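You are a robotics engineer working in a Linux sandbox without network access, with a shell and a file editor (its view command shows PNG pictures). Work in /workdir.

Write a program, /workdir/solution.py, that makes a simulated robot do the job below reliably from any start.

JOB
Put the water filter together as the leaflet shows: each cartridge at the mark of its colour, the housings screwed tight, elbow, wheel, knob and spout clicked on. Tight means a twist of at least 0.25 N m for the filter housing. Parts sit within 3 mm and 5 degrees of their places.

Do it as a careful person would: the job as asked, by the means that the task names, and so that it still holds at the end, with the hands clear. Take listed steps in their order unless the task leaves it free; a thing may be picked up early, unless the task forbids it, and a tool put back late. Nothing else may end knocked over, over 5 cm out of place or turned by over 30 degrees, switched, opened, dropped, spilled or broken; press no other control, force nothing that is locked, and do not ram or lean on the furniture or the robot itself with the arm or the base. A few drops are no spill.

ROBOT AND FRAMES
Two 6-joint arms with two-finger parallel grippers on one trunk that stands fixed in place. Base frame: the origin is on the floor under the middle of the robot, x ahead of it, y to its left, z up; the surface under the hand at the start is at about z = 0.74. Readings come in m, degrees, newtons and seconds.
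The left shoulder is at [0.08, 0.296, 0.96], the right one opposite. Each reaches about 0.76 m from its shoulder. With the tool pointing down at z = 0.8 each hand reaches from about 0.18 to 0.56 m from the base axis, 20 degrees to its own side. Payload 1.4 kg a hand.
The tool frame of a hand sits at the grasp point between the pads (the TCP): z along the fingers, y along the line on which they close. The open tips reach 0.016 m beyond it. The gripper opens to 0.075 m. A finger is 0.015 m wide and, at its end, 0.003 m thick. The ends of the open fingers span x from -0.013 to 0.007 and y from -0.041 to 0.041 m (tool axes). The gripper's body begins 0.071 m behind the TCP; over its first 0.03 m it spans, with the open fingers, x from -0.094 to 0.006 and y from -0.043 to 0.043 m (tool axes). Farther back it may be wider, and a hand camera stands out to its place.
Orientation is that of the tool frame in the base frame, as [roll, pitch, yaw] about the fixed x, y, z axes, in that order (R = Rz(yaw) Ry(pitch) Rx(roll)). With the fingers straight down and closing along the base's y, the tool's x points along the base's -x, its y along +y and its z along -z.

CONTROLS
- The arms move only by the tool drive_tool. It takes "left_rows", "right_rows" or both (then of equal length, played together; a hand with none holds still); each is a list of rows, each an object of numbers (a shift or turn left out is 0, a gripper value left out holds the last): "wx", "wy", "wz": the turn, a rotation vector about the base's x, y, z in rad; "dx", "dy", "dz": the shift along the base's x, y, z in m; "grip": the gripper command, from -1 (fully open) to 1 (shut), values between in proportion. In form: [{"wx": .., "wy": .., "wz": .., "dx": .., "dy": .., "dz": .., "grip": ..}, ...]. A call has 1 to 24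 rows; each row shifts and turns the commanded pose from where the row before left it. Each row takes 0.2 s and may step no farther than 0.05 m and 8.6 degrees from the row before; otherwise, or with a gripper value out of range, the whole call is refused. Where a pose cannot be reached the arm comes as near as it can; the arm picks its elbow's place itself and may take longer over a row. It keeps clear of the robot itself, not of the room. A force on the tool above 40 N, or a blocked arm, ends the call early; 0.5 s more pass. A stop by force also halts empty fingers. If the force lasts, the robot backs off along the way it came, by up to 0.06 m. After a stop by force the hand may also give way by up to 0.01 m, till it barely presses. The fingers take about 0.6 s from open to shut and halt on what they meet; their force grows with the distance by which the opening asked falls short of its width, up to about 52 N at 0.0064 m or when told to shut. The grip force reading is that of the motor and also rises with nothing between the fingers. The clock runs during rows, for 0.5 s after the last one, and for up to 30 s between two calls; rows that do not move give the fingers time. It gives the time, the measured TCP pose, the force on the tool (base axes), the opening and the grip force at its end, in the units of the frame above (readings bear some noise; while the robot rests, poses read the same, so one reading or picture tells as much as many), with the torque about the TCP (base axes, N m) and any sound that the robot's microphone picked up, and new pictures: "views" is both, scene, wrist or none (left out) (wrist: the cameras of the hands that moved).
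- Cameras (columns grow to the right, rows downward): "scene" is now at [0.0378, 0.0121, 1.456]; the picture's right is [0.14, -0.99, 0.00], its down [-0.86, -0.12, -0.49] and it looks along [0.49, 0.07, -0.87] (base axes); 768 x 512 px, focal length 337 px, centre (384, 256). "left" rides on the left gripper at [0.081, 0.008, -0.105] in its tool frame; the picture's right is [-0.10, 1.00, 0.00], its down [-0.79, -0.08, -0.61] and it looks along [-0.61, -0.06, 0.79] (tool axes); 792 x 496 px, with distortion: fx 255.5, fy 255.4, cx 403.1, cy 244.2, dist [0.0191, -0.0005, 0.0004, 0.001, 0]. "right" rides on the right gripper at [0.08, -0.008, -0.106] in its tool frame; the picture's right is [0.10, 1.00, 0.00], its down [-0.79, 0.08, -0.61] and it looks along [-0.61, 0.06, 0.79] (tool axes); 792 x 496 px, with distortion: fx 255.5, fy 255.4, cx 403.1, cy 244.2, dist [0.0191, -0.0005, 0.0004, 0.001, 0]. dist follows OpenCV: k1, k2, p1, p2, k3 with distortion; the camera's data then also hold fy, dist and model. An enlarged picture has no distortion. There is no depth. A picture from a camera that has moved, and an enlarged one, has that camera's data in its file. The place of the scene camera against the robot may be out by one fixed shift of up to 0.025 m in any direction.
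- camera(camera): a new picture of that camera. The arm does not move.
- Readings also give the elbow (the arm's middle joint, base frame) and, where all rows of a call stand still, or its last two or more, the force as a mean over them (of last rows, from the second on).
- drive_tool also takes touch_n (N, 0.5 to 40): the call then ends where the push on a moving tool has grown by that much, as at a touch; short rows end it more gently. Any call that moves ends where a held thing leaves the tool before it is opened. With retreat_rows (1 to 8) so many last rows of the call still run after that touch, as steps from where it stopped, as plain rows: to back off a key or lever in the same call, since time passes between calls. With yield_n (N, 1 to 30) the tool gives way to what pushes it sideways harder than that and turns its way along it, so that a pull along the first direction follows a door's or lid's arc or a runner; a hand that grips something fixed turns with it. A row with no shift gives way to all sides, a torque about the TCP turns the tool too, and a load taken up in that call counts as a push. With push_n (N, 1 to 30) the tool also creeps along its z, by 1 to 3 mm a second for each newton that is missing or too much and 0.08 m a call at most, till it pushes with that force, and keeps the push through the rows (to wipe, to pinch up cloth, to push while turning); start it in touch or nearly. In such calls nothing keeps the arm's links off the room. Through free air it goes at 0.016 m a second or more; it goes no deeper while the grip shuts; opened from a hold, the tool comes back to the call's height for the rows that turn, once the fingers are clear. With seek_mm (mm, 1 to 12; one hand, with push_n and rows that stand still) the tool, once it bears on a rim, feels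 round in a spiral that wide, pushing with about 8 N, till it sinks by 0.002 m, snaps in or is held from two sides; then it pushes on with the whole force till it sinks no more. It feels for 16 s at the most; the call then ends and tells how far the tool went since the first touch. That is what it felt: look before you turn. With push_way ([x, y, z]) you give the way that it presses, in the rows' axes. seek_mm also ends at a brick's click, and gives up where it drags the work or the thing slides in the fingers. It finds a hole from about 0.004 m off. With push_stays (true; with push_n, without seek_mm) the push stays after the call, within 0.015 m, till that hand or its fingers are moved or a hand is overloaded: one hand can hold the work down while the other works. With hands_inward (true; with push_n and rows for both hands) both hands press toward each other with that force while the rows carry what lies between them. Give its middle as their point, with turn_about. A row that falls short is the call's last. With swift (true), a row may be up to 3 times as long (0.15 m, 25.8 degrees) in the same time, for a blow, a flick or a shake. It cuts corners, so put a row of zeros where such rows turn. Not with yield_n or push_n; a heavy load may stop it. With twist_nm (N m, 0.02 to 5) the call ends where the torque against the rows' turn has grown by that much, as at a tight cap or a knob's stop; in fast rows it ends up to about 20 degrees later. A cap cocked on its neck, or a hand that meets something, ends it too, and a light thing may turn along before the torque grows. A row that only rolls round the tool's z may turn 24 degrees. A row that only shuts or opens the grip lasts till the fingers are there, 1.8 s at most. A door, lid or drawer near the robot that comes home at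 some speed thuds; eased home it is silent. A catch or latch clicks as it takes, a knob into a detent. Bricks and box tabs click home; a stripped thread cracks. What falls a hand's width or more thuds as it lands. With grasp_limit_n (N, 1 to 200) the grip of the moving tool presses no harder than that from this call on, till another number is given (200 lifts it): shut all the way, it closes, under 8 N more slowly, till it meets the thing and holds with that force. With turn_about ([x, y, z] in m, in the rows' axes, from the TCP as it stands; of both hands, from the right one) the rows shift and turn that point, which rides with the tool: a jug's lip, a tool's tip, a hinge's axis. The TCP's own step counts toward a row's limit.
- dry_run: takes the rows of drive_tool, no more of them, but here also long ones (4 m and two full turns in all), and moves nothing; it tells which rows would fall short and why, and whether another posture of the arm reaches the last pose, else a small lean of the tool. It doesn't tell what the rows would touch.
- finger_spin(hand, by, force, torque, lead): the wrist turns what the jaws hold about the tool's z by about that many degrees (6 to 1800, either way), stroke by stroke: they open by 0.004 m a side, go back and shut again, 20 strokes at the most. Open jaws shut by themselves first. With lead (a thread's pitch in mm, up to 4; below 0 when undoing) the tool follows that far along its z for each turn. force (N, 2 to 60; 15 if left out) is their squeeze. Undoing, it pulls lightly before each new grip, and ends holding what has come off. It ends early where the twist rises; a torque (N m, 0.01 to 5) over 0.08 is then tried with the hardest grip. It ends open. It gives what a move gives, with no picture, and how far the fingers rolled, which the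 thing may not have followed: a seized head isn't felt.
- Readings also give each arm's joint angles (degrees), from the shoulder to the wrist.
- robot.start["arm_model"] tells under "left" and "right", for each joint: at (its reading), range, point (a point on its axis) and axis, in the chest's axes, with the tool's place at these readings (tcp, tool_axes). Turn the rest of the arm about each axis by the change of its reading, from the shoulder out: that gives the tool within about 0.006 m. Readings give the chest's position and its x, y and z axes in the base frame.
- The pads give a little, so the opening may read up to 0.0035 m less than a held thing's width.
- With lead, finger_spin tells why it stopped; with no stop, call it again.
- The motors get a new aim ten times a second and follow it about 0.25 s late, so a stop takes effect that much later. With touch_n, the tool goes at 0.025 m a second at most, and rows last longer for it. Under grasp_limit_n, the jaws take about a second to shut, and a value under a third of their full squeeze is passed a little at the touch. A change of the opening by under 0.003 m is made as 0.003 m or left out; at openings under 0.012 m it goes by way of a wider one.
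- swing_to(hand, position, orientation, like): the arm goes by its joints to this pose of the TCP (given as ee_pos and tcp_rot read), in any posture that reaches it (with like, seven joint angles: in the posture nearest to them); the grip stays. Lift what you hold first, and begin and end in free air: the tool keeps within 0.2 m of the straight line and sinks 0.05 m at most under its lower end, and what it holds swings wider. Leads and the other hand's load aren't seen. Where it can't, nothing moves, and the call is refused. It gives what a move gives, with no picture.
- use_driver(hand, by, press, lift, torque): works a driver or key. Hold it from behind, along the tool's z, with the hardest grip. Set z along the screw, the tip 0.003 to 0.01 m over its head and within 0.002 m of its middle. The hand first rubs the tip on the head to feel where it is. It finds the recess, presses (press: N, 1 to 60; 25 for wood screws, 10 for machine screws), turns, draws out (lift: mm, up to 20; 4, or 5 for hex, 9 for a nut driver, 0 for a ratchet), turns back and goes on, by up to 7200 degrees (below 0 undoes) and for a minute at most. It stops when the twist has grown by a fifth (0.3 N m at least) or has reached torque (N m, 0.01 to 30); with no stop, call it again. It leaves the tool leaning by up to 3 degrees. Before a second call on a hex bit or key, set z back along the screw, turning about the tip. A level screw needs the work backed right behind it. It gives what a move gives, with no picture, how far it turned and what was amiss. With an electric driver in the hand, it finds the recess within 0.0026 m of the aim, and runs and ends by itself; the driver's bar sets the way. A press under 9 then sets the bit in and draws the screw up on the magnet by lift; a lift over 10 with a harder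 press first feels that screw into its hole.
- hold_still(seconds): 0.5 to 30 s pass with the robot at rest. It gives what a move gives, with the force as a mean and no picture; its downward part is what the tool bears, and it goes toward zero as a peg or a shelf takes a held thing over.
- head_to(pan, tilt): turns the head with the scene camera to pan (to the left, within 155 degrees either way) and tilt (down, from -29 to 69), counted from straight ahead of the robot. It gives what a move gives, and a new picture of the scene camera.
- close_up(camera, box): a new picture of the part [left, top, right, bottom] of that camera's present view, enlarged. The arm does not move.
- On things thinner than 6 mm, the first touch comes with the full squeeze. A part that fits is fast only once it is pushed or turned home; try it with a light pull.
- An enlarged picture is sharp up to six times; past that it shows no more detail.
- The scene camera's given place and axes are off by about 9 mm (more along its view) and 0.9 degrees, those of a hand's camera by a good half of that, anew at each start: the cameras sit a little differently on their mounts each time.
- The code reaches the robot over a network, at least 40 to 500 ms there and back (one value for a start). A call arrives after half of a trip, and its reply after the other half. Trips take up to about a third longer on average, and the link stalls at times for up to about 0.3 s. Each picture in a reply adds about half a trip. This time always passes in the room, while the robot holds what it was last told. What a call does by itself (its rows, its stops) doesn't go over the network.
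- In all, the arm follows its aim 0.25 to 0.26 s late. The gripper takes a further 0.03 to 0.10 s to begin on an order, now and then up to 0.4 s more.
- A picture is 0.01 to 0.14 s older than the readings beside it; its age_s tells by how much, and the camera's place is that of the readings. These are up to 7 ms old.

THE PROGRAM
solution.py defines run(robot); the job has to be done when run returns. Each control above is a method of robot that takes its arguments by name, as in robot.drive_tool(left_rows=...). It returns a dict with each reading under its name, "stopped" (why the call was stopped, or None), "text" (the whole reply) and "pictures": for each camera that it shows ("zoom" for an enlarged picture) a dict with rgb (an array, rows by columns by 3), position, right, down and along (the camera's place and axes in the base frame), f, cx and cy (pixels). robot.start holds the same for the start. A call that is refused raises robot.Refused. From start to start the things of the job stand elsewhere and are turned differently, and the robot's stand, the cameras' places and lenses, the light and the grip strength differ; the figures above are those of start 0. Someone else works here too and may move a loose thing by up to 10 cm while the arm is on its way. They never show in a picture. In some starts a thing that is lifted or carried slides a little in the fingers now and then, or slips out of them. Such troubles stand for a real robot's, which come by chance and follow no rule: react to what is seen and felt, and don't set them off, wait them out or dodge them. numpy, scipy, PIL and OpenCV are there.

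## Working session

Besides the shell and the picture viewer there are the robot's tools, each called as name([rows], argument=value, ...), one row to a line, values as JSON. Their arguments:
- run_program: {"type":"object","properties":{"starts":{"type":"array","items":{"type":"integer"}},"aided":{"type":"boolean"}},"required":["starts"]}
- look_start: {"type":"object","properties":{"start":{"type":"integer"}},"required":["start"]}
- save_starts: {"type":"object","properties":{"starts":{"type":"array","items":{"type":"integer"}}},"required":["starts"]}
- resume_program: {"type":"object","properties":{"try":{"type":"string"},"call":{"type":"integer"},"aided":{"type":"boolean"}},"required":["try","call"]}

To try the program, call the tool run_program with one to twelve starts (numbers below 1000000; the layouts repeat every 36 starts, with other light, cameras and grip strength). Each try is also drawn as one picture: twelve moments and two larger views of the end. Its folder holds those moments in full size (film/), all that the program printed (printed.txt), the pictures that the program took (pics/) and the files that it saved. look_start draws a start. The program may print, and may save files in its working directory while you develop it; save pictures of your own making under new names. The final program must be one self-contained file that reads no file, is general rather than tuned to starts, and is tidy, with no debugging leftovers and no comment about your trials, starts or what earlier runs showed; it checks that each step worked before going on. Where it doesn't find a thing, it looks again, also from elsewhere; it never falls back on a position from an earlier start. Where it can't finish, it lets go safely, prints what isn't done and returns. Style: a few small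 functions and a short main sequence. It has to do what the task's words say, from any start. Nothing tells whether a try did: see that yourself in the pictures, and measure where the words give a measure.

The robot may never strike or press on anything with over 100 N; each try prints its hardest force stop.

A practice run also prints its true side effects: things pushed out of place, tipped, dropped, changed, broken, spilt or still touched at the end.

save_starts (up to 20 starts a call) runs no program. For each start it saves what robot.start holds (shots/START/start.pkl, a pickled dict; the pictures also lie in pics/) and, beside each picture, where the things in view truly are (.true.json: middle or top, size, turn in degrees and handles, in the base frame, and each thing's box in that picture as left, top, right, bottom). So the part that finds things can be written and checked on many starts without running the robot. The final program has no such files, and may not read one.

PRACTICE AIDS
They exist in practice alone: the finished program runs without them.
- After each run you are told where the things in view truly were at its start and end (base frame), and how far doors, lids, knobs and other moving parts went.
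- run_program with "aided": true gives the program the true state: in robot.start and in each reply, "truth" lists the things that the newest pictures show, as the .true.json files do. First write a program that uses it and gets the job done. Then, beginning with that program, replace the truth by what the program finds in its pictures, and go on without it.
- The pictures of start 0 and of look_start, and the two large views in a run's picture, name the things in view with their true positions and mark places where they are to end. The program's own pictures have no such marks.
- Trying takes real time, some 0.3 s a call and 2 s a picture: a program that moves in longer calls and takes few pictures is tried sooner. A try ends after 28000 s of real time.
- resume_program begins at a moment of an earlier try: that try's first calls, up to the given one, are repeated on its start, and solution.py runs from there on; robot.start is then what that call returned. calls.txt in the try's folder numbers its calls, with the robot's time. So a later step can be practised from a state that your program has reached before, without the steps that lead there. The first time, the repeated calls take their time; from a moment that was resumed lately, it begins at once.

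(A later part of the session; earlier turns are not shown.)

```bash
cd /workdir && cat src/survey.py src/plan.py
```

```text
# ---------------------------------------------------------------- finding things

TINT = np.array([[1 / 3, 1, 0], [1 / 3, -1, -1], [1 / 3, 0, 1]], np.float32)


class Thing:
    """One thing of the kit. Its pose counts from its carrier: the base, the arm that holds it, or nothing."""

    def __init__(self, cell, kind):
        self.cell, self.kind = cell, kind
        self.forget()

    def forget(self):
        self.carrier, self.local, self.fast = None, None, False

    @property
    def X(self):
        return self.frame() @ self.local

    def frame(self):
        return np.eye(4) if self.carrier is None else self.carrier.tool() if isinstance(self.carrier, Arm) else self.carrier.X

    def put(self, X, carrier=None):
        self.carrier = carrier
        self.local = inv(self.frame()) @ X

    @property
    def middle(self):
        return apply(self.X, self.kind.middle)

    @property
    def body(self):
        return self.kind.shape, self.X


def tints(view):
    """Each pixel's colour as counted from the table's."""
    spots = lattice(np.arange(0.24, 0.76, 0.02), np.arange(-0.56, 0.57, 0.02), TABLE)
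    colours = sample(view.log, view.pixels(spots[view.shows(spots)])[None])[0]
    blueness = colours[:, 2] - colours[:, 0]
    table = np.median(colours[blueness >= np.percentile(blueness, 55)], 0)
    return (view.log - table) @ TINT


def likeness(tint, colour):
    """From 0 to 1, how near tints come to a colour."""
    tolerance = np.r_[0.33, [0.025 + 0.22 * norm(colour[1:])] * 2] + [0, 0.03, 0.03] * np.array(colour[0] < -0.8)
    return np.exp(-0.5 * (((tint - colour) / tolerance) ** 2).sum(-1)).astype(np.float32)


def table_top(view):
    """The table's outline, as far as the view shows it."""
    spots = np.stack(np.meshgrid(np.arange(0.05, 1.0, 0.01), np.arange(-0.9, 0.9, 0.01), TABLE, indexing="ij"), -1)[:, :, 0]
    tint = sample(tints(view), view.pixels(spots))
    plain = (np.abs(tint) < (0.5, 0.05, 0.05)).all(-1) & view.shows(spots)
    plain = cv2.morphologyEx(plain.astype(np.uint8), cv2.MORPH_OPEN, np.ones((3, 3)))
    _, labels, stats, _ = cv2.connectedComponentsWithStats(plain)
    return ConvexHull(spots[(plain > 0) & (stats[labels, cv2.CC_STAT_AREA] > 150)][:, :2]).equations


def inside(outline, points):
    """How far points lie inside an outline."""
    return -(points[..., :2] @ outline[:, :2].T + outline[:, 2]).max(-1)


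def proposals(kind, view, spots, known):
    """Poses on the spots, likeliest first, at which the view has the kind's colour outside the known bodies."""
    like = likeness(tints(view), kind.colour)
    for shape, X in known:
        for solid in shape.solids:
            cv2.fillConvexPoly(like, cv2.convexHull(view.pixels(apply(X, solid.corners)).round().astype(np.int32)), 0)
    like = cv2.GaussianBlur(like, (0, 0), 0.8)
    near = cv2.dilate(like, np.ones((5, 5)))
    scores, poses = [], []
    for lie in kind.lies:
        for turned in kind.yaws(lie, 24 if kind.radius < 0.12 else 60) @ lie:
            dots, blanks = apply(turned, kind.dots), apply(turned, kind.blanks)
            dots = dots[~hidden([(kind.shape, turned)], dots, view.eye - spots.mean(0))]
            if len(dots) < 0.2 * len(kind.dots):
                continue
            at = spots[sample(near, view.pixels((spots + dots[len(dots) // 2])[:, None]))[:, 0] > 0.15][:30000]
            if len(at):
                values = sample(like, view.pixels(at[:, None] + np.r_[dots, blanks]))
                score = values[:, :len(dots)].mean(1) - values[:, len(dots):].sum(1) / max(1, len(blanks))
                best = np.argsort(-score)[:60]
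                scores += list(score[best])
                poses += list(pose(p=at[best]) @ turned)
    order = np.argsort(scores)[::-1]
    return [poses[i] for i in order if scores[i] > max(0.12, 0.3 * scores[order[0]])]


def clusters(kind, poses, count):
    """Up to so many groups of poses; those of a group lie at one place, and differ clearly from each other."""
    groups, axes = [], [2] if kind.round else [0, 2]
    for X in poses:
        group = next((g for g in groups if norm(apply(X - g[0], kind.middle)) < 0.9 * kind.radius + 5 * MM), None)
        if group is None and len(groups) < count:
            groups.append([X])
        elif group:
            alike = [Y for Y in group if norm(X[2, :3] - Y[2, :3]) < 0.5 and abs(X[2, 3] - Y[2, 3]) < 8 * MM]
            if len(alike) < (8 if kind in (ELBOW, SPOUT) else 4) and all(norm((X - Y)[:3, axes].T).max() > 0.4 for Y in alike):
                group.append(X)
    return groups


class Cell:
    """The robot, and what it knows of the things on the table."""

    def __init__(self, robot):
        self.robot, self.arms, self.outline = robot, [], None
        self.arms, self.head = [Arm(self, hand) for hand in SIDE], Head(self)
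        new = partial(Thing, self)
        self.base, self.leaflet, self.rest, self.block, self.wheel, self.knob, self.elbow, self.spout = map(
            new, (BASE, LEAFLET, REST, BLOCK, WHEEL, KNOB, ELBOW, SPOUT))
        self.rings, self.cartridges, self.housings = [list(map(new, kinds)) for kinds in ([RING] * 3, CARTRIDGES, [HOUSING] * 3)]
        self.things = [self.base, self.leaflet, self.rest, self.block, *self.rings, *self.housings, *self.cartridges,
                       self.wheel, self.knob, self.spout, self.elbow]

    def other(self, arm):
        return self.arms[arm is self.arms[0]]

    def bodies(self, *without):
        return [thing.body for thing in self.things if thing.local is not None and thing not in without
                and (thing.carrier is not self.base or self.base.local is not None)]

    def fit(self, thing, guess, views, spread, pivot=None):
        """Fits a thing in views in which other things may hide it."""
        others = self.bodies(thing) if thing is not self.leaflet else []
        pivot = apply(guess, thing.kind.middle) if pivot is None else pivot
        return Fit(thing.kind.shape, guess, [view.behind(others) for view in views], pivot, spread)

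    def spots(self, thing):
        """The places where a thing may be: on the table, or on top of something."""
        step = 0.008 if thing.kind.radius > 0.12 else 0.006
        spots = lattice(np.arange(0.1, 0.95, step), np.arange(-0.8, 0.8, step), TABLE)
        spots = spots[inside(self.outline, spots) > 0]
        for under, half, height in ((self.rest, (0.14, 0.03), 14), (self.base, (0.2, 0.06), DECK)):
            if under.local is not None and thing.kind.grips:
                spots[(np.abs(apply(inv(under.X), spots)[:, :2]) < half).all(1), 2] += height * MM
        return spots

    def find(self, thing, eye, view):
        """Looks for a thing in a view and checks each likely place in an enlarged one."""
        kind, best = thing.kind, None
        known = [] if kind is RING else [body for body in self.bodies(thing) if body[0] is not BASE.shape or kind.colour[2] > -0.2]
        known += [ring.body for ring in self.rings if ring.local is not None and kind is RING]
        groups = clusters(kind, proposals(kind, view, self.spots(thing), known + view.screens), 5)
        spread = doubt((6, 6, 1.5), (1, 1, 6)) if kind.radius < 0.12 else doubt((12, 12, 1.5), (0.5, 0.5, 3))
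        if kind is BASE:
            groups = [g[:3] + [X @ pose(rz(math.pi)) for X in g[:3]] for g in groups]
            spread = spread if self.head.level_known else doubt(12, (1, 1, 3))
        if kind is SPOUT and self.block.local is not None:
            groups.insert(0, in_block(self.block, 24))
        for group in groups:
            close = eye.zoom(np.vstack([apply(X, kind.corners) for X in group]), 0.02)
            fit = max((self.fit(thing, X, [close], spread) for X in group), key=merit)
            best = fit if best is None or merit(fit) > merit(best) else best
            if merit(best) > 0.7:
                break
        if best is not None and merit(best) > 0.5:
            thing.put(best.X)
        return best


def in_block(block, count):
    """The spout's poses in its block, where it leans towards its outlet."""
    return list(pose(p=block.X[:3, 3]) @ pose(rz(circle(count))) @ shift(-1.3, 0, 4) @ pose(ry(4 * DEG)))


def merit(fit):
    return fit.share * min(1, fit.count / 60) + 1e-4 * fit.count


# ---------------------------------------------------------------- planning

REGRIP, SLACK = 3.0, 0.008
LEEWAY = 2 * MM + 0.06 * norm(PROBES - (0.003, 0, 0.016))
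TRUNK = Shape(box((-300, 165), (-425, 425), (0, 895)), box((-90, 50), (-70, 70), (895, 1600))), np.eye(4)


def clearance(arm, q, opening, bodies, load=None):
    """For each posture, how far the arm and the points that it carries stay from the bodies and the table."""
    points, radii = arm.balls(q, opening)
    if load is not None:
        points, radii = np.concatenate([points, apply(arm.tool(q), load)], -2), np.r_[radii, np.zeros(len(load))]
    return (np.minimum(gaps(bodies, points), points[..., 2] - TABLE) - radii).min(-1)


def load_of(arm):
    return None if arm.held is None else apply(arm.held.local, arm.held.kind.corners)


def obstacles(arm, *without):
    return arm.cell.bodies(arm.held, *without) + arm.cell.other(arm).bodies() + [TRUNK]


def through(*stops):
    """A dense path through the given joint angles."""
    legs = [np.linspace(a, b, 2 + int(np.abs(b - a).max() / 0.035))[1:] for a, b in zip(stops, stops[1:])]
    return np.vstack([stops[0], *legs])


def route(arm, goal, bodies):
    """A path of joint angles to the goal that keeps the arm and its load clear of the bodies."""
    room = partial(clearance, arm, opening=arm.width, bodies=bodies, load=load_of(arm))
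    ends = np.array([arm.q, goal])
    near = room(ends) - 1.5 * MM

    def lifted(q, height):
        T = arm.tool(q)
        inward = unit((FOOT[arm.name] - T[:3, 3]) * [1, 1, 0])
        return arm.joints(pose(p=height * (UP + 0.5 * inward)) @ T)

    rng = np.random.default_rng(0)
    detours = [[]] + [[lifted(arm.q, a), lifted(goal, b)] for h in (0.03, 0.06, 0.1, 0.16) for a, b in ((h, 0), (0, h), (h, h))]
    for _ in range(120):
        a, b = [lifted(q, h) for q, h in zip(ends, rng.uniform(0, 0.15, 2))]
        detours.append([a, (a + b) / 2 + rng.normal(size=6) * 0.3 - [0, 0.3, 0, 0, 0, 0], b])
    for wanted in (0.025, 0.01):
        for vias in detours:
            path = through(arm.q, *vias, goal)
            if margin(path).min() >= min(0, margin(ends).min()) - 0.01:
                tool = arm.tool(path)[:, :3, 3]
                needed = np.min([gap + 0.2 * norm(tool - end) for gap, end in zip(near, tool[[0, -1]])], 0).clip(max=wanted)
                if (room(path) >= needed).all():
                    return path
    raise Setback(f"no free way for the {arm.name} arm")


def travel(arm, T, *extra):
    goal = arm.joints(T)
    if np.abs(goal - arm.q).max() > 1.5 * DEG:
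        arm.follow(route(arm, goal, obstacles(arm) + list(extra)), 0.8)


def park(arm, *extra):
    """Moves an arm to its side, out of the head camera's view."""
    side = SIDE[arm.name]
    travel(arm, pose(tool_axes(1.4 * side), (0.12, 0.58 * side, 1.0)), *extra)


def lookouts(arm, points, count, rng):
    """Postures, as unlike as can be, from which the hand's camera sees the points from well clear of everything."""
    n, middle = 3000, points.mean(0)
    heading = bearing(middle - FOOT[arm.name]) + rng.uniform(-0.7, 0.7, n)
    R = tool_axes(heading, rng.uniform(0.1, 1.0, n)) @ rz(rng.uniform(-0.5, 0.5, n))
    q = arm.joints(pose(R, middle * [1, 1, 0] + rng.uniform((-0.25, -0.25, 0.88), (0.05, 0.25, 1.02), (n, 3))))
    q = q[margin(q) > 0.2]
    C = arm.camera(q)
    seen = np.array([Lens(arm.picture, T).shows(points, 50).mean() for T in C])
    q = q[(seen > 0.75) & (norm(C[:, :3, 3] - middle) < 0.36)][:250]
    q = q[clearance(arm, q, OPEN, obstacles(arm)) > 0.045]
    chosen = list(q[np.argsort(norm(q - q.mean(0)))[:1]]) if len(q) else []
    while 0 < len(chosen) < count:
        chosen.append(q[norm(q[:, None] - chosen).min(1).argmax()])
    return chosen


def above(T, far=0.085):
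    """A pose on the way to T, from above and behind."""
    return pose(p=far * unit(UP - T[..., :3, 2])) @ T


def stances(arm, thing, X, ways, rise, slack=OPEN, spin=True):
    """For each pose X of a thing and each way to hold it: how awkward that is, and the tool's pose."""
    spins = pose(rz(circle(24 if thing.kind.round and spin else 1)))
    T = X[:, None, None] @ spins @ np.array([way.T for way in ways])[:, None]
    cost = np.full(T.shape[:3], np.inf)
    at = np.nonzero((T[..., 2, 2] < 0.1) & (np.abs(T[..., 2, 1]) < 0.55) & (margin(inverse(arm.name, T)) > -0.05))
    q = arm.joints(np.stack([T[at], above(T[at], 0.03), above(T[at]), raised(T[at], rise)], 1))
    room = margin(q).min(1)
    at, q, room = tuple(index[room > 0.05] for index in at), q[room > 0.05], room[room > 0.05]
    opening = np.array([min(way.opening, way.width + slack) for way in ways])[at[1]]
    points, radii = arm.balls(q, opening[:, None])
    own = gaps([(thing.kind.shape, np.eye(4))], apply(inv(X)[at[0], None], points[:, :3]))
    gap = np.minimum(gaps(arm.cell.bodies(thing) + [TRUNK], points), points[..., 2] - TABLE)
    gap[:, :3] = np.minimum(gap[:, :3], own + 3 * MM)
    tightness = (np.r_[LEEWAY, [0.012] * 7] / (gap - radii).clip(1e-5)).max((1, 2))
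    cost[at] = np.where(tightness < 3, tightness ** 2 + 0.1 / room + 3 * T[at][:, 2, 1] ** 2 + 0.3 * np.abs(q[:, 0, 4:]).sum(1), np.inf)
    best = cost.argmin(2)[..., None]
    return np.take_along_axis(cost, best, 2)[..., 0] + [way.cost for way in ways], np.take_along_axis(T, best[..., None, None], 2)[:, :, 0]


def free_places(cell, thing):
    """Poses in which a thing could be put down between the arms, clear of everything."""
    kind = thing.kind
    spots = lattice(np.arange(0.26, 0.6, 0.02), np.arange(-0.5, 0.5, 0.02), TABLE)
    room = np.minimum(gaps(cell.bodies(thing), spots + UP * 0.005, 0.15), inside(cell.outline, spots))
    chosen = []
    for i in np.argsort(norm(spots - (0.35, 0, TABLE)) * 0.1 - room.clip(max=kind.radius + 0.05)):
        if room[i] > 0.6 * kind.radius + 0.02 and all(norm(spots[i] - spot) > 0.075 for spot in chosen) and len(chosen) < 24:
            chosen.append(spots[i])
    X = (pose(p=chosen)[:, None] @ np.vstack([kind.yaws(lie, 12) @ lie for lie in kind.lies if lie[2, 2] > -0.9])).reshape(-1, 4, 4)
    corners = apply(X, kind.corners)
    return X[np.minimum(gaps(cell.bodies(thing), corners), inside(cell.outline, corners)).min(1) > 0.015]


def swivels(thing, seat):
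    """The angles by which a thing can stand turned on its seat and from there be turned back past its neighbours."""
    if thing.kind is not SPOUT:
        return np.zeros(1)
    cell, angles = thing.cell, np.radians(np.outer((1, -1), np.arange(15, 271, 15)))
    room = gaps(cell.bodies(thing, cell.base), apply(cell.base.X @ seat @ pose(rz(angles)), thing.kind.corners)).min(-1)
    return np.r_[0, angles[np.cumprod(room > 0.012, 1) > 0]]


class Plan:
    """The least awkward way to bring a thing to its seat, putting it down and taking it anew where that helps."""

    def __init__(self, thing, seat, rise):
        self.cell, self.thing, self.rise, angles = thing.cell, thing, rise, swivels(thing, seat)
        self.seats, self.turning = self.cell.base.X @ seat @ pose(rz(angles)), (angles != 0) * REGRIP + np.abs(angles)
        self.places, self.rest = np.zeros((0, 4, 4)), np.zeros(0)

    def widen(self):
        """Adds the places on the table, each with the cost of the rest of the way from there."""
        ways, arms = self.thing.kind.grips, self.cell.arms
        seating = {arm: self.seating(arm, ways)[0].min(0) for arm in arms}
        self.places = free_places(self.cell, self.thing)
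        self.handling = {arm: stances(arm, self.thing, self.places, ways, 0.04)[0] for arm in arms}
        self.rest = np.full(len(self.places), np.inf)
        for _ in range(3):
            self.rest = REGRIP + np.min([(self.handling[arm] + self.onward(arm, seating[arm])).min(1) for arm in arms], 0)

    def seating(self, arm, ways):
        cost, T = stances(arm, self.thing, self.seats, ways, self.rise, SLACK)
        return cost + self.turning[:, None], T

    def onward(self, arm, seating):
        """For each way to hold, the cost of the rest of the way."""
        return np.minimum(seating, (self.handling[arm] + self.rest[:, None]).min(0)) if len(self.places) else seating

    def take(self):
        """The arm, the way to hold and the tool's pose with which to pick the thing up."""
        ways, options = self.thing.kind.grips, []
        for arm in self.cell.arms:
            cost, T = stances(arm, self.thing, self.thing.X[None], ways, 0.05)
            options += zip(cost[0] + self.onward(arm, self.seating(arm, ways)[0].min(0)), [arm] * len(ways), ways, T[0])
        cost, *choice = min(options, key=lambda option: option[0])
        if cost > 2.5 * REGRIP and not len(self.places):
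            self.widen()
            return self.take() if len(self.places) else choice
        if cost == np.inf:
            raise Setback(f"the {self.thing.kind.name} is out of reach")
        return choice

    def bring(self, arm):
        """Whether the thing, as it is held, goes to its seat now, and its pose there or at a place on the table."""
        way = copy.copy(arm.way)
        way.T = inv(self.thing.local)
        cost, T = self.seating(arm, [way])
        if cost.min() == np.inf and not len(self.places):
            self.widen()
        if len(self.places):
            more = stances(arm, self.thing, self.places, [way], 0.04)
            cost, T = np.r_[cost, more[0] + self.rest[:, None]], np.r_[T, more[1]]
        if cost.min() == np.inf:
            raise Setback(f"there is nowhere to take the {self.thing.kind.name}")
        return cost.argmin() < len(self.seats), T[cost.argmin(), 0] @ self.thing.local


def best_hold(thing, ways, spin=True):
    """The arm and the way to hold that get at a thing on its seat most easily."""
    options = []
    for arm in thing.cell.arms:
        cost, T = stances(arm, thing, thing.X[None], ways, 0, spin=spin)
        options += zip(cost[0], [arm] * len(ways), ways, T[0])
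    cost, arm, way, T = min(options, key=lambda option: option[0])
    if cost == np.inf:
        raise Setback(f"no hand gets at the {thing.kind.name}")
    thing.put(T @ inv(way.T), thing.carrier)
    return arm, way


def stroke(thing, ways, angle):
    """The arm and the way to hold that turn a thing on its seat furthest towards the angle, and how far that is."""
    angles, options = np.linspace(0, angle, 2 + int(abs(angle) / (15 * DEG))), []
    for arm in thing.cell.arms:
        cost = np.maximum.accumulate(stances(arm, thing, thing.X @ pose(rz(angles)), ways, 0, spin=False)[0])
        merits = (3 * np.abs(angles) + REGRIP * (angles == angle))[:, None] - cost
        i, j = np.unravel_index(merits[1:].argmax(), merits[1:].shape)
        options.append((merits[i + 1, j], arm, ways[j], angles[i + 1]))
    best, *choice = max(options, key=lambda option: option[0])
    if best == -np.inf:
        raise Setback(f"no hand gets at the {thing.kind.name}")
    return choice
```

```bash
cd /workdir && cat src/work.py
```

```text
# ---------------------------------------------------------------- handling


def close_view(eye, thing):
    return eye.zoom(apply(thing.X, thing.kind.corners), 0.02, 0.2 * MM)


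def look(arm, thing, spread):
    """Refines a thing's pose with the hand's camera."""
    fit = arm.cell.fit(thing, thing.X, [close_view(arm, thing)], spread)
    if fit.share < 0.5:
        raise Setback(f"the {thing.kind.name} is not where it was")
    thing.put(fit.X, thing.carrier)


def look_in_hand(arm):
    """Refines the pose of what the hand holds; gives how far it has slid."""
    thing, T = arm.held, arm.tool()
    X, view, pad = thing.X, close_view(arm, thing), apply(T, arm.way.pad)
    firm = arm.cell.fit(thing, X, [view], doubt((1.5, 0.7, 1.5), (1.5, 2.5, 1.5), T[:3, :3]), pad)
    loose = arm.cell.fit(thing, X, [view], doubt((6, 1, 6), (2, 12, 2), T[:3, :3]), pad)
    fit = loose if loose.share > firm.share + 0.08 else firm
    if fit.share < 0.45:
        raise Setback(f"the {thing.kind.name} has shifted in the fingers")
    thing.put(fit.X, arm)
    return norm(apply(fit.X - X, thing.kind.corners)).max()


def look_at_base(arm, seat, spread):
    """Refines the base's pose round a seat with the hand's camera, or with the head's if that sees too little."""
    base = arm.cell.base
    patch = seat[:3, 3] * (1, 1, 0) + lattice((-0.05, 0.05), (-0.04, 0.04), DECK * MM)
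    for eye, points, spread in ((arm, patch, spread), (arm.cell.head, BASE.corners, doubt((2, 2, 0.5), (0.2, 0.2, 0.5)))):
        fit = arm.cell.fit(base, base.X, [eye.zoom(apply(base.X, points), 0.02)], spread, apply(base.X, seat[:3, 3]))
        if fit.count >= 60 and fit.share > 0.6:
            return base.put(fit.X)
    if fit.count >= 60:
        raise Setback("the base is not where it was")


def approach(arm, thing, way):
    """Brings the open fingers round a thing."""
    park(arm.cell.other(arm))
    travel(arm, above(thing.X @ way.T))
    arm.jaws(way.opening)
    look(arm, thing, doubt((5, 5, 1.2), (0.7, 0.7, 5)))
    arm.glide(above(thing.X @ way.T, 0.03))
    look(arm, thing, doubt((1.5, 1.5, 1), (0.5, 0.5, 2)))
    arm.glide(thing.X @ way.T, 0.15)
    arm.settle(thing.X @ way.T, way.pad, 1.2 * MM, 3)


def grips_it(arm, way):
    return max(way.width - 4.5 * MM, 0.8 * MM) < arm.width < way.width + 3 * MM


def shut(arm, thing, way):
    arm.jaws(0)
    say('gripped', thing.kind.name, arm.width / MM, 'err', apply(inv(thing.X @ way.T) @ arm.tool(), way.pad) / MM - way.pad / MM)
    if not grips_it(arm, way):
        arm.jaws(way.opening)
        raise Setback(f"the fingers missed the {thing.kind.name}")


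def take(arm, thing, way):
    """Grips a thing, which the fingers centre between them."""
    approach(arm, thing, way)
    shut(arm, thing, way)
    thing.put(thing.X, arm)
    thing.local = pose(p=(0, -apply(thing.local, way.at)[1], 0)) @ thing.local
    arm.held, arm.way, arm.heard = thing, way, ""


def pick(thing, arm, way, T):
    thing.put(T @ inv(way.T))
    take(arm, thing, way)
    T = arm.tool()
    for height in (0.008, 0.02, 0.05):
        arm.glide(raised(T, height), 0.2)
    if not grips_it(arm, way):
        raise Setback(f"the {thing.kind.name} has slipped from the fingers")


def let_go(arm, carrier=None):
    arm.held.put(arm.held.X, carrier)
    arm.held = None
    withdraw(arm, arm.way)


def withdraw(arm, way):
    arm.jaws(np.clip(way.width + SLACK, 0.013, way.opening))
    arm.glide(above(arm.tool(), 0.07), 0.2)


def holding_at(arm, X, height=0.0):
    """The tool's pose with which the held thing is so high over pose X."""
    return raised(X, height) @ inv(arm.held.local)


def descend(arm, X, start, load):
    """Lowers the held thing towards pose X till something bears the load; gives how high over X it then is."""
    borne = []
    for height in np.arange(start - 3 * MM, -0.01, -3 * MM):
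        arm.glide(holding_at(arm, X, height), 0.1, free=False)
        borne.append(arm.force[2])
        say('   down %.0f' % (height / MM), (arm.held.X - X)[:3, 3] / MM, arm.force)
        if borne[-1] - borne[0] > load:
            break
    return (arm.held.X - X)[2, 3]


def bear_down(arm, T, force):
    """Presses the held thing down at tool pose T, with as little push aside as the weakest joint allows."""
    foot, forces = arm.held.local[:3, 3], force * lattice(*[np.linspace(-0.5, 0.5, 11)] * 2, -1)
    lag = np.abs(torques(arm.name, arm.joints(T), forces[:, None], foot) / STIFFNESS).max(1)
    arm.press(T, foot, forces[(norm(forces[:, :2]) + 5 * (lag / DEG - 8.5).clip(0)).argmin()])


def set_down(arm, X):
    """Puts the held thing on the table at pose X."""
    thing = arm.held
    travel(arm, holding_at(arm, X, 0.03))
    look_in_hand(arm)
    arm.glide(holding_at(arm, X, 0.01), 0.2)
    height = descend(arm, X, 0.01, 2.5)
    bear_down(arm, holding_at(arm, X, height), 0.5)
    let_go(arm)
    thing.put(pose(X[:3, :3], np.r_[thing.X[:2, 3], X[2, 3]]))
    look(arm, thing, doubt((2, 2, 1.2), (0.7, 0.7, 4)))


def fetch(thing, seat, depth):
    """Brings a thing over its seat; gives the arm, and the seat turned as the thing is."""
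    plan = Plan(thing, seat, depth + 0.012)
    for _ in range(7):
        if not isinstance(thing.carrier, Arm):
            choice = plan.take()
            say('take', thing.kind.name, choice[0].name, desc(choice[2]), choice[1].at / MM)
            pick(thing, *choice)
        arm = thing.carrier
        final, X = plan.bring(arm)
        say('bring', final, desc(holding_at(arm, X)), X[:3, 3])
        if not final:
            set_down(arm, X)
            continue
        turned = inv(thing.cell.base.X) @ X
        travel(arm, holding_at(arm, X, depth + 0.025))
        look_at_base(arm, seat, doubt(3, 0.7))
        if look_in_hand(arm) < 4 * MM:
            return arm, pose(rz(bearing(turned[:3, 0])), seat[:3, 3])
    raise Setback(f"the {thing.kind.name} could not be brought to its place")


def line_up(arm, seat, height):
    """Brings the held thing to a height over its seat, by what the hand's camera shows of both."""
    base = arm.cell.base
    arm.glide(holding_at(arm, base.X @ seat, height + 2 * MM))
    look_at_base(arm, seat, doubt(1.5, 0.4))
    look_in_hand(arm)
    arm.settle(holding_at(arm, base.X @ seat, height), arm.held.local[:3, 3], upright=0.3)
    state(arm, arm.held, seat, 'lined up')


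def insert(arm, seat, depth):
    """Lowers the held thing onto its seat, trying a little to each side if it lands on the rim."""
    base = arm.cell.base
    for aside in (np.zeros(3), *rz(circle(5))[..., 0] * 1.6):
        line_up(arm, shift(*aside) @ seat, depth + 4 * MM)
        height = descend(arm, base.X @ shift(*aside) @ seat, depth + 4 * MM, 2 + 330 * depth)
        bear_down(arm, holding_at(arm, base.X @ seat, height), 1)
        if height < depth / 2:
            return
    raise Setback(f"the {arm.held.kind.name} does not go on")


def push_home(arm, seat, forces):
    """Presses the held thing onto its seat harder and harder, till it clicks."""
    thing, T = arm.held, holding_at(arm, arm.cell.base.X @ seat)
    for force in forces:
        bear_down(arm, T, force)
        state(arm, arm.held, seat, 'press %d' % force)
        listen(arm, thing)
        if thing.fast:
            break
    bear_down(arm, T, 1)
    state(arm, arm.held, seat, 'relaxed')


def listen(arm, thing):
    """Notes whether a thing has last clicked on or popped off."""
    on, off, arm.heard = arm.heard.rfind("snap"), arm.heard.rfind("pop"), ""
    thing.fast = thing.fast if on == off else on > off


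def measure(arm, thing, seat, spread):
    """How far a thing on the base is from its seat, as a shift and a turn in the base's axes."""
    look_at_base(arm, seat, doubt(1.5, 0.4))
    look(arm, thing, spread)
    state(arm, thing, seat, 'measured')
    return step_between(seat, thing.local, seat[:3, 3])


def wind(arm, thing, way, start, end, pace, down=0.0, **options):
    """Turns the hand about the axis of a thing on its seat, pressing down."""
    q = arm.joints(thing.X @ pose(rz(np.linspace(start, end, 16))) @ way.T)
    return arm.follow(q + torques(arm.name, q, -down * UP, way.pad) / STIFFNESS, pace, free=not down, **options)


def twist(arm, thing):
    """The torque with which a thing resists being turned clockwise."""
    return (arm.torque + np.cross((arm.tool() - thing.X)[:3, 3], arm.force))[2]
```

```bash
cd /workdir && cat src/job.py exp/full.py exp/devhooks.py mk.sh
```

```text
# ---------------------------------------------------------------- getting ready

CLUTTER = Shape(box((150, 900), (-800, 800), (0, 920))), np.eye(4)


def survey(cell):
    """Finds whatever is not known where it is, turning the head till all is found."""
    for pan, tilt in ((0, 53), (22, 50), (-22, 50)):
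        missing = [thing for thing in cell.things if thing.local is None]
        if not missing:
            return
        cell.head.turn(pan, tilt)
        view = cell.head.whole()
        if cell.outline is None:
            cell.outline = table_top(view)
        for thing in missing:
            cell.find(thing, cell.head, view)
            if thing is cell.base and thing.local is not None and not cell.head.level_known:
                thing.put(cell.head.level(thing.X))
                view = cell.head.whole()
                cell.outline = table_top(view)


def calibrate(arm):
    """Learns where the fingers are in the hand's camera, and where that camera truly is as the arm moves."""
    cell, T = arm.cell, arm.tool()
    view = arm.zoom(apply(T, lattice((-0.03, 0.005), (-0.055, 0.055), (-0.03, 0.016))), 0.015)
    view = View(view.picture, inv(T) @ view.T)
    fit = Fit(finger_shape(arm.width / MM), np.eye(4), [view], np.zeros(3), doubt(5, 0.4))
    if fit.share > 0.6:
        arm.sight(fit, np.eye(4), view.T, doubt(0.2, 1), True)
    marks = apply(cell.base.X, lattice((-0.17, -0.1, -0.015, 0.07, 0.16), (-0.04, 0.03), DECK * MM))
    stops = lookouts(arm, marks, 8, np.random.default_rng(0))
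    for i in range(len(stops)):
        travel(arm, arm.tool(stops.pop(0 if i == 0 else norm(stops - arm.q).argmin())))
        view = arm.zoom(marks, 0.04)
        known = len(arm.sightings)
        spread = doubt(*[(14, 3), (10, 2.5), (7, 1.5), (5, 1)][min(max(known - 1, 0), 3)])
        fit = Fit(BASE.shape, cell.base.X, [view.behind(cell.bodies(cell.base))], view.eye + 0.12 * view.T[:3, 2], spread)
        if fit.share > 0.6:
            arm.sight(fit, cell.base.X, view.T, doubt(0.4, 0.1))
    park(arm)


def read_marks(cell):
    """Puts the cartridges in the order of the marks of their colours."""
    marks = np.array([lattice((x - 8, x, x + 8), -46, DECK) for x in NECKS]) * MM
    view = cell.head.zoom(apply(cell.base.X, marks.reshape(-1, 3)), 0.04)
    mark, deck = [np.median(sample(view.log, view.pixels(apply(cell.base.X, marks + (x, 0, 0)))), 1) for x in (0, 0.035)]
    tint = (mark - deck) @ TINT + WHITE
    say('marks', tint.round(2).tolist())
    cell.cartridges = min(itertools.permutations(cell.cartridges), key=lambda order: norm(tint - [c.kind.colour for c in order]).sum())


def get_ready(cell):
    for arm in cell.arms:
        park(arm, CLUTTER)
    survey(cell)
    if cell.base.local is None:
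        raise Setback("the base is nowhere to be seen")
    read_marks(cell)
    for arm in cell.arms:
        calibrate(arm)


def back_off(arm):
    """Lifts a hand clear of its work, with what it still holds."""
    if arm.held is not None and not grips_it(arm, arm.way):
        arm.held.forget()
        arm.held = None
    if arm.held is not None and arm.held.fast:
        let_go(arm, arm.cell.base)
    if arm.held is None and arm.squeeze > 5:
        arm.jaws(arm.width + 0.012)
    for _ in range(5):
        T = raised(arm.tool(), 0.025)
        if clearance(arm, arm.q[None], arm.width, obstacles(arm), load_of(arm))[0] > 0.025 or margin(arm.joints(T)) < 0:
            break
        arm.glide(T)


def recover(cell):
    """After a setback: backs off, and makes sure anew of where everything is."""
    for arm in cell.arms:
        back_off(arm)
        park(arm, CLUTTER)
    cell.head.turn(0, 53)
    for thing in cell.things:
        if thing.local is not None and not thing.fast and not isinstance(thing.carrier, Arm) and cell.base.local is not None:
            fit = cell.fit(thing, thing.X, [close_view(cell.head, thing)], doubt((3, 3, 1.5), (0.5, 0.5, 3)))
            if merit(fit) > 0.5:
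                thing.put(fit.X, thing.carrier)
            elif thing.carrier is None or fit.count > 60:
                thing.forget()
    survey(cell)


# ---------------------------------------------------------------- the leaflet's steps

PITCH, TIGHT = 3 * MM, 0.5


def inspect(arm, ring, seat):
    """Sees how a ring has landed round its neck: flat, on the rim, or hanging from it."""
    base, ring.local = arm.cell.base, raised(seat, 0.008)
    look_at_base(arm, seat, doubt(1.5, 0.4))
    view = close_view(arm, ring)
    guesses = [seat, raised(seat, 0.016), *seat @ pose(rz(circle(6))) @ shift(0, 0, 9) @ pose(rx(14 * DEG))]
    fit = max((arm.cell.fit(ring, base.X @ X, [view], doubt(2, 4)) for X in guesses), key=merit)
    report(fit, 'inspect')
    if fit.share < 0.5:
        raise Setback("the ring is not round its neck")
    ring.put(fit.X, base)
    state(arm, ring, seat, 'inspected')
    ring.fast = (ring.local - seat)[2, 3] < 3 * MM and ring.local[2, 2] > math.cos(4.5 * DEG)


def push_down(ring, seat):
    """Pushes a ring down its neck with two fingertips, one of them on its high side; gives the arm."""
    ring.local = seat @ pose(rz(bearing(ring.local[:3, 2]) + math.pi / 2))
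    arm, way = best_hold(ring, PRESSES[RING], spin=False)
    say('push down', arm.name, desc(ring.X @ way.T))
    park(arm.cell.other(arm))
    travel(arm, raised(ring.X @ way.T, 0.045))
    arm.jaws(way.opening)
    look_at_base(arm, seat, doubt(3, 0.7))
    T = ring.X @ way.T
    arm.settle(raised(T, 0.02), way.pad, upright=0.3)
    snap(arm, ring.middle, 'push', 0.05)
    arm.glide(raised(T, -0.002), 0.1, free=False, touch_n=10)
    say('pushed', (arm.tool() - T)[:3, 3] / MM, arm.force)
    snap(arm, ring.middle, 'pushed', 0.05)
    arm.glide(raised(T, 0.025))
    arm.glide(above(T, 0.09))
    return arm


def lay(ring, seat):
    """Lets a ring drop over its neck from just above it, and pushes it down if it hangs."""
    if ring.carrier is not ring.cell.base:
        arm, over = fetch(ring, raised(seat, 0.02), 0.004)
        line_up(arm, over, 0)
        let_go(arm, ring.cell.base)
        inspect(arm, ring, seat)
    for _ in range(3):
        if not ring.fast:
            inspect(push_down(ring, seat), ring, seat)
    if not ring.fast:
        raise Setback("the ring hangs on its neck")
    ring.local = seat


def stand(housing, seat):
    """Lowers a housing over its cartridge till it rests on the thread."""
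    arm, resting = fetch(housing, raised(seat, 0.0125), 0.08)
    line_up(arm, resting, 0.084)
    if arm.glide(holding_at(arm, arm.cell.base.X @ resting, 0.02), touch_n=15):
        raise Setback("the housing has met something on its way down")
    line_up(arm, resting, 0.01)
    height = descend(arm, arm.cell.base.X @ resting, 0.01, 4)
    bear_down(arm, holding_at(arm, arm.cell.base.X @ resting, height), 1)
    let_go(arm, arm.cell.base)


def turn_down(arm, housing, way, angle, pace):
    """One stroke at a housing's cap; gives whether it has ended tight."""
    def turned():
        return bearing((inv(housing.X) @ arm.tool() @ inv(way.T))[:3, 0])

    shut(arm, housing, way)
    resists = wind(arm, housing, way, 0, angle, pace, 3, twist_nm=0.3)
    say('   turned %.0f' % (turned() / DEG), 'torque %.2f' % twist(arm, housing), resists, step_between(housing.X @ pose(rz(turned())) @ way.T, arm.tool(), apply(arm.tool(), way.pad)) / np.repeat((MM, DEG), 3), arm.force, arm.torque)
    at = turned()
    for _ in range(8 if resists else 0):
        if twist(arm, housing) < TIGHT and at > angle - 8 * DEG:
            wind(arm, housing, way, at, at - 2.5 * DEG, 0.3, 3)
            at -= 2.5 * DEG
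            say('   step %.1f %.1f' % (at / DEG, turned() / DEG), 'torque %.2f' % twist(arm, housing), arm.force, arm.torque)
    tight = twist(arm, housing) >= TIGHT
    arm.press(arm.tool(), way.pad, np.zeros(3))
    arm.jaws(way.opening)
    wind(arm, housing, way, turned(), 0, 1)
    return tight


def screw(housing, seat):
    """Stands a housing on its neck and turns it by its cap, stroke by stroke, till it is tight."""
    if housing.carrier is not housing.cell.base:
        stand(housing, seat)
    housing.local = raised(seat, (housing.local - seat)[2, 3])
    arm, way, angle = stroke(housing, HANDLES[HOUSING], -120 * DEG)
    say('stroke', arm.name, desc(housing.X @ way.T), angle / DEG)
    approach(arm, housing, way)
    for count in range(int(-6 * 360 * DEG / angle)):
        if count % 3 == 0 or housing.fast:
            height = measure(arm, housing, seat, doubt((0.7, 0.7, 2), 1))[2]
        housing.local = raised(seat, max(height, 4 * MM))
        if housing.fast:
            break
        arm.settle(housing.X @ way.T, way.pad, 2 * MM, 2)
        housing.fast = turn_down(arm, housing, way, angle, 1 if height > 6.5 * MM else 0.5)
        height += PITCH * angle / (2 * math.pi)
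    withdraw(arm, way)
    housing.fast = housing.fast and height < 6.5 * MM
    if not housing.fast:
        raise Setback("the housing is not screwed down")


def swivel(spout, seat):
    """Turns the spout, loose in its socket, till it points the right way."""
    for _ in range(6):
        angles, yaw = swivels(spout, seat), bearing((inv(seat) @ spout.local)[:3, 0])
        yaw += 2 * math.pi * np.round((angles[(np.abs(wrap(angles - yaw)) + 0.01 * np.abs(angles)).argmin()] - yaw) / (2 * math.pi))
        spout.local = seat @ pose(rz(yaw))
        if abs(yaw) < 12 * DEG:
            return
        arm, way, angle = stroke(spout, HANDLES[SPOUT], -yaw)
        say('swivel', yaw / DEG, arm.name, desc(spout.X @ way.T), way.at / MM, angle / DEG)
        approach(arm, spout, way)
        shut(arm, spout, way)
        wind(arm, spout, way, 0, angle, 0.5)
        spout.local = spout.local @ pose(rz(angle))
        withdraw(arm, way)
        measure(arm, spout, seat, doubt(1, (2, 2, 6)))
    raise Setback("the spout does not turn")


def take_again(thing, seat):
    """Grips a part that stands loosely on its seat so that it can be pressed, and sets it straight; gives the arm."""
    if thing.kind is SPOUT:
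        swivel(thing, seat)
    arm, way = best_hold(thing, PRESSES.get(thing.kind, thing.kind.grips))
    say('press grip', arm.name, desc(thing.X @ way.T))
    take(arm, thing, way)
    look_at_base(arm, seat, doubt(1.5, 0.4))
    look_in_hand(arm)
    arm.glide(holding_at(arm, arm.cell.base.X @ as_turned(thing, seat)), free=False)
    return arm


def as_turned(thing, seat):
    """A seat, turned as the thing is if that is round."""
    return seat @ pose(rz(thing.kind.round * bearing((inv(thing.cell.base.X @ seat) @ thing.X)[:3, 0])))


def plug(thing, seat, depth):
    """Puts a part on its pin or in its socket and presses it home."""
    base, clicks = thing.cell.base, thing.kind not in CARTRIDGES
    if thing.carrier is not base:
        arm, turned = fetch(thing, seat, depth)
        insert(arm, turned, depth)
        if norm(turned - as_turned(thing, seat)).max() > 0.2 or arm.way not in PRESSES.get(thing.kind, [arm.way]):
            let_go(arm, base)
    if thing.carrier is base:
        arm = take_again(thing, seat)
    seat = as_turned(thing, seat)
    push_home(arm, seat, (10, 14, 17, 20, 23, 26, 29) if clicks else (14,))
    let_go(arm, base)
    listen(arm, thing)
    if clicks and not thing.fast:
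        raise Setback(f"the {thing.kind.name} has not clicked")
    thing.local = seat
    off = measure(arm, thing, seat, doubt((1, 1, 3), (1.5, 1.5, 3)))
    if norm(off[:2]) > 3 * MM or off[2] > 2.5 * MM or norm(off[3:5 if thing.kind.round else 6]) > 4.5 * DEG:
        raise Setback(f"the {thing.kind.name} does not sit right")
    thing.local, thing.fast = seat, True


def steps(cell):
    """The steps in the leaflet's order: what is done, with which part, and that part's seat on the base."""
    def leftwards(X):
        return X[1, 3]

    necks = [shift(x, 0, DECK) for x in NECKS]
    order = sorted(range(3), key=lambda i: leftwards(cell.base.X @ necks[i]))
    rings, housings = [sorted(things, key=lambda thing: 0 if thing.local is None else leftwards(thing.X)) for things in (cell.rings, cell.housings)]
    return [*[(lay, ring, necks[i]) for ring, i in zip(rings, order)],
            *[(partial(plug, depth=0.024), cell.cartridges[i], necks[i]) for i in order],
            *[(screw, housing, necks[i]) for housing, i in zip(housings[::-1], order[::-1])],
            (partial(plug, depth=0.014), cell.elbow, shift(-170, 28, DECK) @ pose(rz(math.pi))),
            (partial(plug, depth=0.008), cell.wheel, shift(-170, -28, DECK)),
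            (partial(plug, depth=0.012), cell.knob, shift(160, -28, DECK)),
            (partial(plug, depth=0.022), cell.spout, shift(160, 30, DECK) @ pose(rz(-math.pi / 2)))]


def persist(cell, step, *args):
    for attempt in range(3):
        try:
            if attempt:
                recover(cell)
            if args[0].local is None:
                raise Setback(f"the {args[0].kind.name} is nowhere to be seen")
            return step(*args)
        except Setback as trouble:
            say('SETBACK', trouble, traceback.format_exc().count('\n') and [f.name for f in traceback.extract_tb(trouble.__traceback__)])
            print('setback at', len(LOG), trouble)
            for arm in cell.arms: snap_whole(arm)
    raise Setback('gave up')


def run(robot):
    cell, todo, first = resume(robot)
    if cell is None:
        cell = Cell(robot)
        DEV['draw'] = False
        get_ready(cell)
        DEV['draw'] = True
        todo = [(i, cell.things.index(s[1])) for i, s in enumerate(steps(cell))]
    plan = steps(cell)
    for i, j in todo[first:]:
        checkpoint(cell, todo, i)
        say('=== STEP', i, cell.things[j].kind.name)
        try:
            persist(cell, plan[i][0], cell.things[j], plan[i][2])
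        except Setback as e:
            print('step', i, 'failed')
            if any(a.held for a in cell.arms): break
    for arm in cell.arms:
        park(arm)
    snap(cell.head, apply(cell.base.X, lattice((-.2, .2), (-.06, .06), (0, .2))), 'end')


# ---- dev hooks
import sys, time, pickle, traceback
np.set_printoptions(precision=2, suppress=True, linewidth=220)
LOG, FITS, DEV = [], [], dict(n=0, draw=True, t=0.0, truth={})
_log = open('log.txt', 'w')
def say(*a):
    print('[%d %.0fs]' % (len(LOG), DEV['t']), *a, file=_log, flush=True)
def desc(T):
    h = np.cross(T[:3, 1], UP)
    return 'h%.0f l%.0f' % (bearing(h) / DEG, math.atan2(T[:3, 2] @ unit(h), -T[2, 2]) / DEG)
def state(arm, thing, seat, tag=''):
    X = inv(thing.cell.base.X) @ thing.X
    say(tag, 'off', (X - seat)[:3, 3] / MM, 'tilt', rotvec(X[:3, :3] @ seat[:3, :3].T) / DEG, 'F', arm.force, 'M', arm.torque, 'w %.1f' % (arm.width / MM))
def snap(eye, points, name, border=0.03):
    v = eye.zoom(np.atleast_2d(points), border, 0.1 * MM); cv2.imwrite('f%04d_%s.jpg' % (len(LOG), name), v.rgb[:, :, ::-1]); return v
def snap_whole(eye):
    cv2.imwrite('f%04d_whole_%s.jpg' % (len(LOG), eye.name), eye.whole().rgb[:, :, ::-1])
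def checkpoint(cell, todo, i):
    meta = lambda p: {**p, 'rgb': p['rgb'].shape}
    owner = lambda t: None if t.carrier is None else 'base'
    st = dict(things=[(t.local, owner(t)) for t in cell.things], fast=[t.fast for t in cell.things], todo=todo, i=i, outline=cell.outline, order=[cell.things.index(c) for c in cell.cartridges],
              arms=[(a.errors, a.sightings, a.aim, a.mount, meta(a.picture)) for a in cell.arms], head=(cell.head.mount, meta(cell.head.picture)), n=len(LOG), t=DEV['t'])
    pickle.dump(st, open('ck%02d.pkl' % i, 'wb')); say('checkpoint', i, 'call', len(LOG))
def resume(robot):
    if not robot.start['time_s']: return None, None, 0
    st = pickle.load(open('/workdir/resume.pkl', 'rb')); assert abs(st['t'] - robot.start['time_s']) < 0.5, (st['t'], robot.start['time_s'])
    full = lambda p: {**p, 'rgb': np.zeros(p['rgb'], np.uint8)}
    robot.start = dict(robot.start, pictures=dict(left=full(st['arms'][0][4]), right=full(st['arms'][1][4]), scene=full(st['head'][1])))
    cell = Cell(robot); cell.outline = st['outline']; cell.head.mount, cell.head.level_known = st['head'][0], True
    for a, x in zip(cell.arms, st['arms']): a.errors, a.sightings, a.aim, a.mount = x[:4]
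    for t, (local, owner) in zip(cell.things, st['things']): t.local, t.carrier = local, cell.base if owner else None
    for t, f in zip(cell.things, st['fast']): t.fast = f
    cell.cartridges = [cell.things[k] for k in st['order']]; LOG.extend([None] * st['n']); DEV['t'] = st['t']
    return cell, st['todo'], st['i']
def start_no():
    import os, re
    say(os.getcwd()); return int(re.findall(r'\d+', os.getcwd())[-1])
def ready(robot, arms=(0, 1)):
    cell = Cell(robot); d = DEV['draw']; DEV['draw'] = False
    for arm in cell.arms: park(arm, (Shape(box((150, 900), (-800, 800), (0, 920))), np.eye(4)))
    survey(cell)
    for i in arms: calibrate(cell.arms[i]); park(cell.arms[i])
    dumpcell('ready.pkl'); DEV['draw'] = d; return cell
class Recorder:
    def __init__(s, r):
        s._r, s.start, s.Refused = r, r.start, r.Refused; s._truth(r.start)
    def _truth(s, r):
        t = r.get('truth')
        if t:
            DEV['truth'] = t
    def __getattr__(s, name):
        def call(**k):
            r = getattr(s._r, name)(**k)
            LOG.append((name, k, {a: b for a, b in r.items() if a != 'pictures'}))
            DEV['t'] = r.get('time_s') or DEV['t']; s._truth(r)
            extra = [k for k in r if not k.startswith(('left', 'right', 'chest', 'head')) and k not in ('stops so far', 'stopped', 'text', 'time_s', 'pictures', 'truth')]
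            if name not in ('camera','close_up','head_to') and (r.get('stopped') or extra): say('  !!', name, r.get('stopped'), {k: r[k] for k in extra if not k.startswith('stopped')})
            return r
        return call
def overlay(view, shape, X, name):
    im = view.rgb[:, :, ::-1].copy()
    t = Trace(view, shape, X, X[:3, 3], gap=5); o, c = t.match(2)
    for uv, oo, cc in zip(t.uv, o, c):
        cv2.circle(im, tuple((uv * 8).round().astype(int)), 8, (0, 255, 0) if abs(oo) < 1.3 and cc > .3 else (0, 0, 255), -1, cv2.LINE_AA, 3)
    cv2.putText(im, name, (5, 20), 0, .7, (0, 255, 255), 2)
    cv2.imwrite('f%04d_%s.jpg' % (len(LOG), name.split()[0]), im)
_Fit = Fit.__init__
def _fit(self, shape, guess, views, pivot, spread, rough=True):
    _Fit(self, shape, guess, views, pivot, spread, rough)
    self.shape, self.views, self.guess = shape, views, guess
Fit.__init__ = _fit
def report(fit, name):
    if fit is None: return say(name, 'no fit')
    s = step_between(fit.guess, fit.X, fit.pivot)
    say('  fit', name, 'share %.2f n %d' % (fit.share, fit.count), 'at', fit.X[:3, 3] / MM, 'step', s[:3] / MM, s[3:] / DEG, 'sd', np.sqrt(np.diag(fit.covariance))[:3] / MM)
    if DEV.get('keep'): FITS.append((name, [(v.picture, v.T) for v in fit.views], fit.X, fit.share))
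    if DEV['draw']: overlay(fit.views[0], fit.shape, fit.X, '%s %.2f' % (name.replace(' ', '_'), fit.share))
_find = Cell.find
def _find2(self, thing, eye, view):
    t = time.process_time(); fit = _find(self, thing, eye, view); report(fit, 'find ' + thing.kind.name); return fit
Cell.find = _find2
_sight = Arm.sight
def _sight2(self, fit, *a, **k):
    _sight(self, fit, *a, **k); report(fit, 'sight ' + self.name)
Arm.sight = _sight2
_cfit = Cell.fit
def _cfit2(self, thing, *a, **k):
    fit = _cfit(self, thing, *a, **k)
    if sys._getframe(1).f_code.co_name not in ('<genexpr>', '<listcomp>', 'find'): report(fit, sys._getframe(1).f_code.co_name + ' ' + thing.kind.name)
    return fit
Cell.fit = _cfit2
_cinit = Cell.__init__
def _cinit2(self, robot):
    _cinit(self, robot); DEV['cell'] = self
Cell.__init__ = _cinit2
def dumpcell(name='cell.pkl'):
    c = DEV['cell']
    pickle.dump(([(t.kind.name, None if t.local is None else t.X) for t in c.things], [(a.errors, a.q, a.width, a.mount) for a in c.arms], c.outline), open(name, 'wb'))
_run = run
def run(robot):
    try: _run(Recorder(robot))
    except Exception:
        say(traceback.format_exc()); print(traceback.format_exc()[-600:])
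    if 'cell' in DEV: dumpcell()
    if FITS: pickle.dump(FITS, open('fits.pkl', 'wb'))
    pickle.dump(LOG, open('log.pkl', 'wb')); say('cpu', time.process_time())
#!/bin/bash
# mk.sh [exp file]: dev build
cd /workdir; cat src/{geom,vision,parts,arm,survey,plan,work,job}.py $1 exp/devhooks.py > solution.py; python -m py_compile solution.py; python tmp/names.py solution.py; date
```

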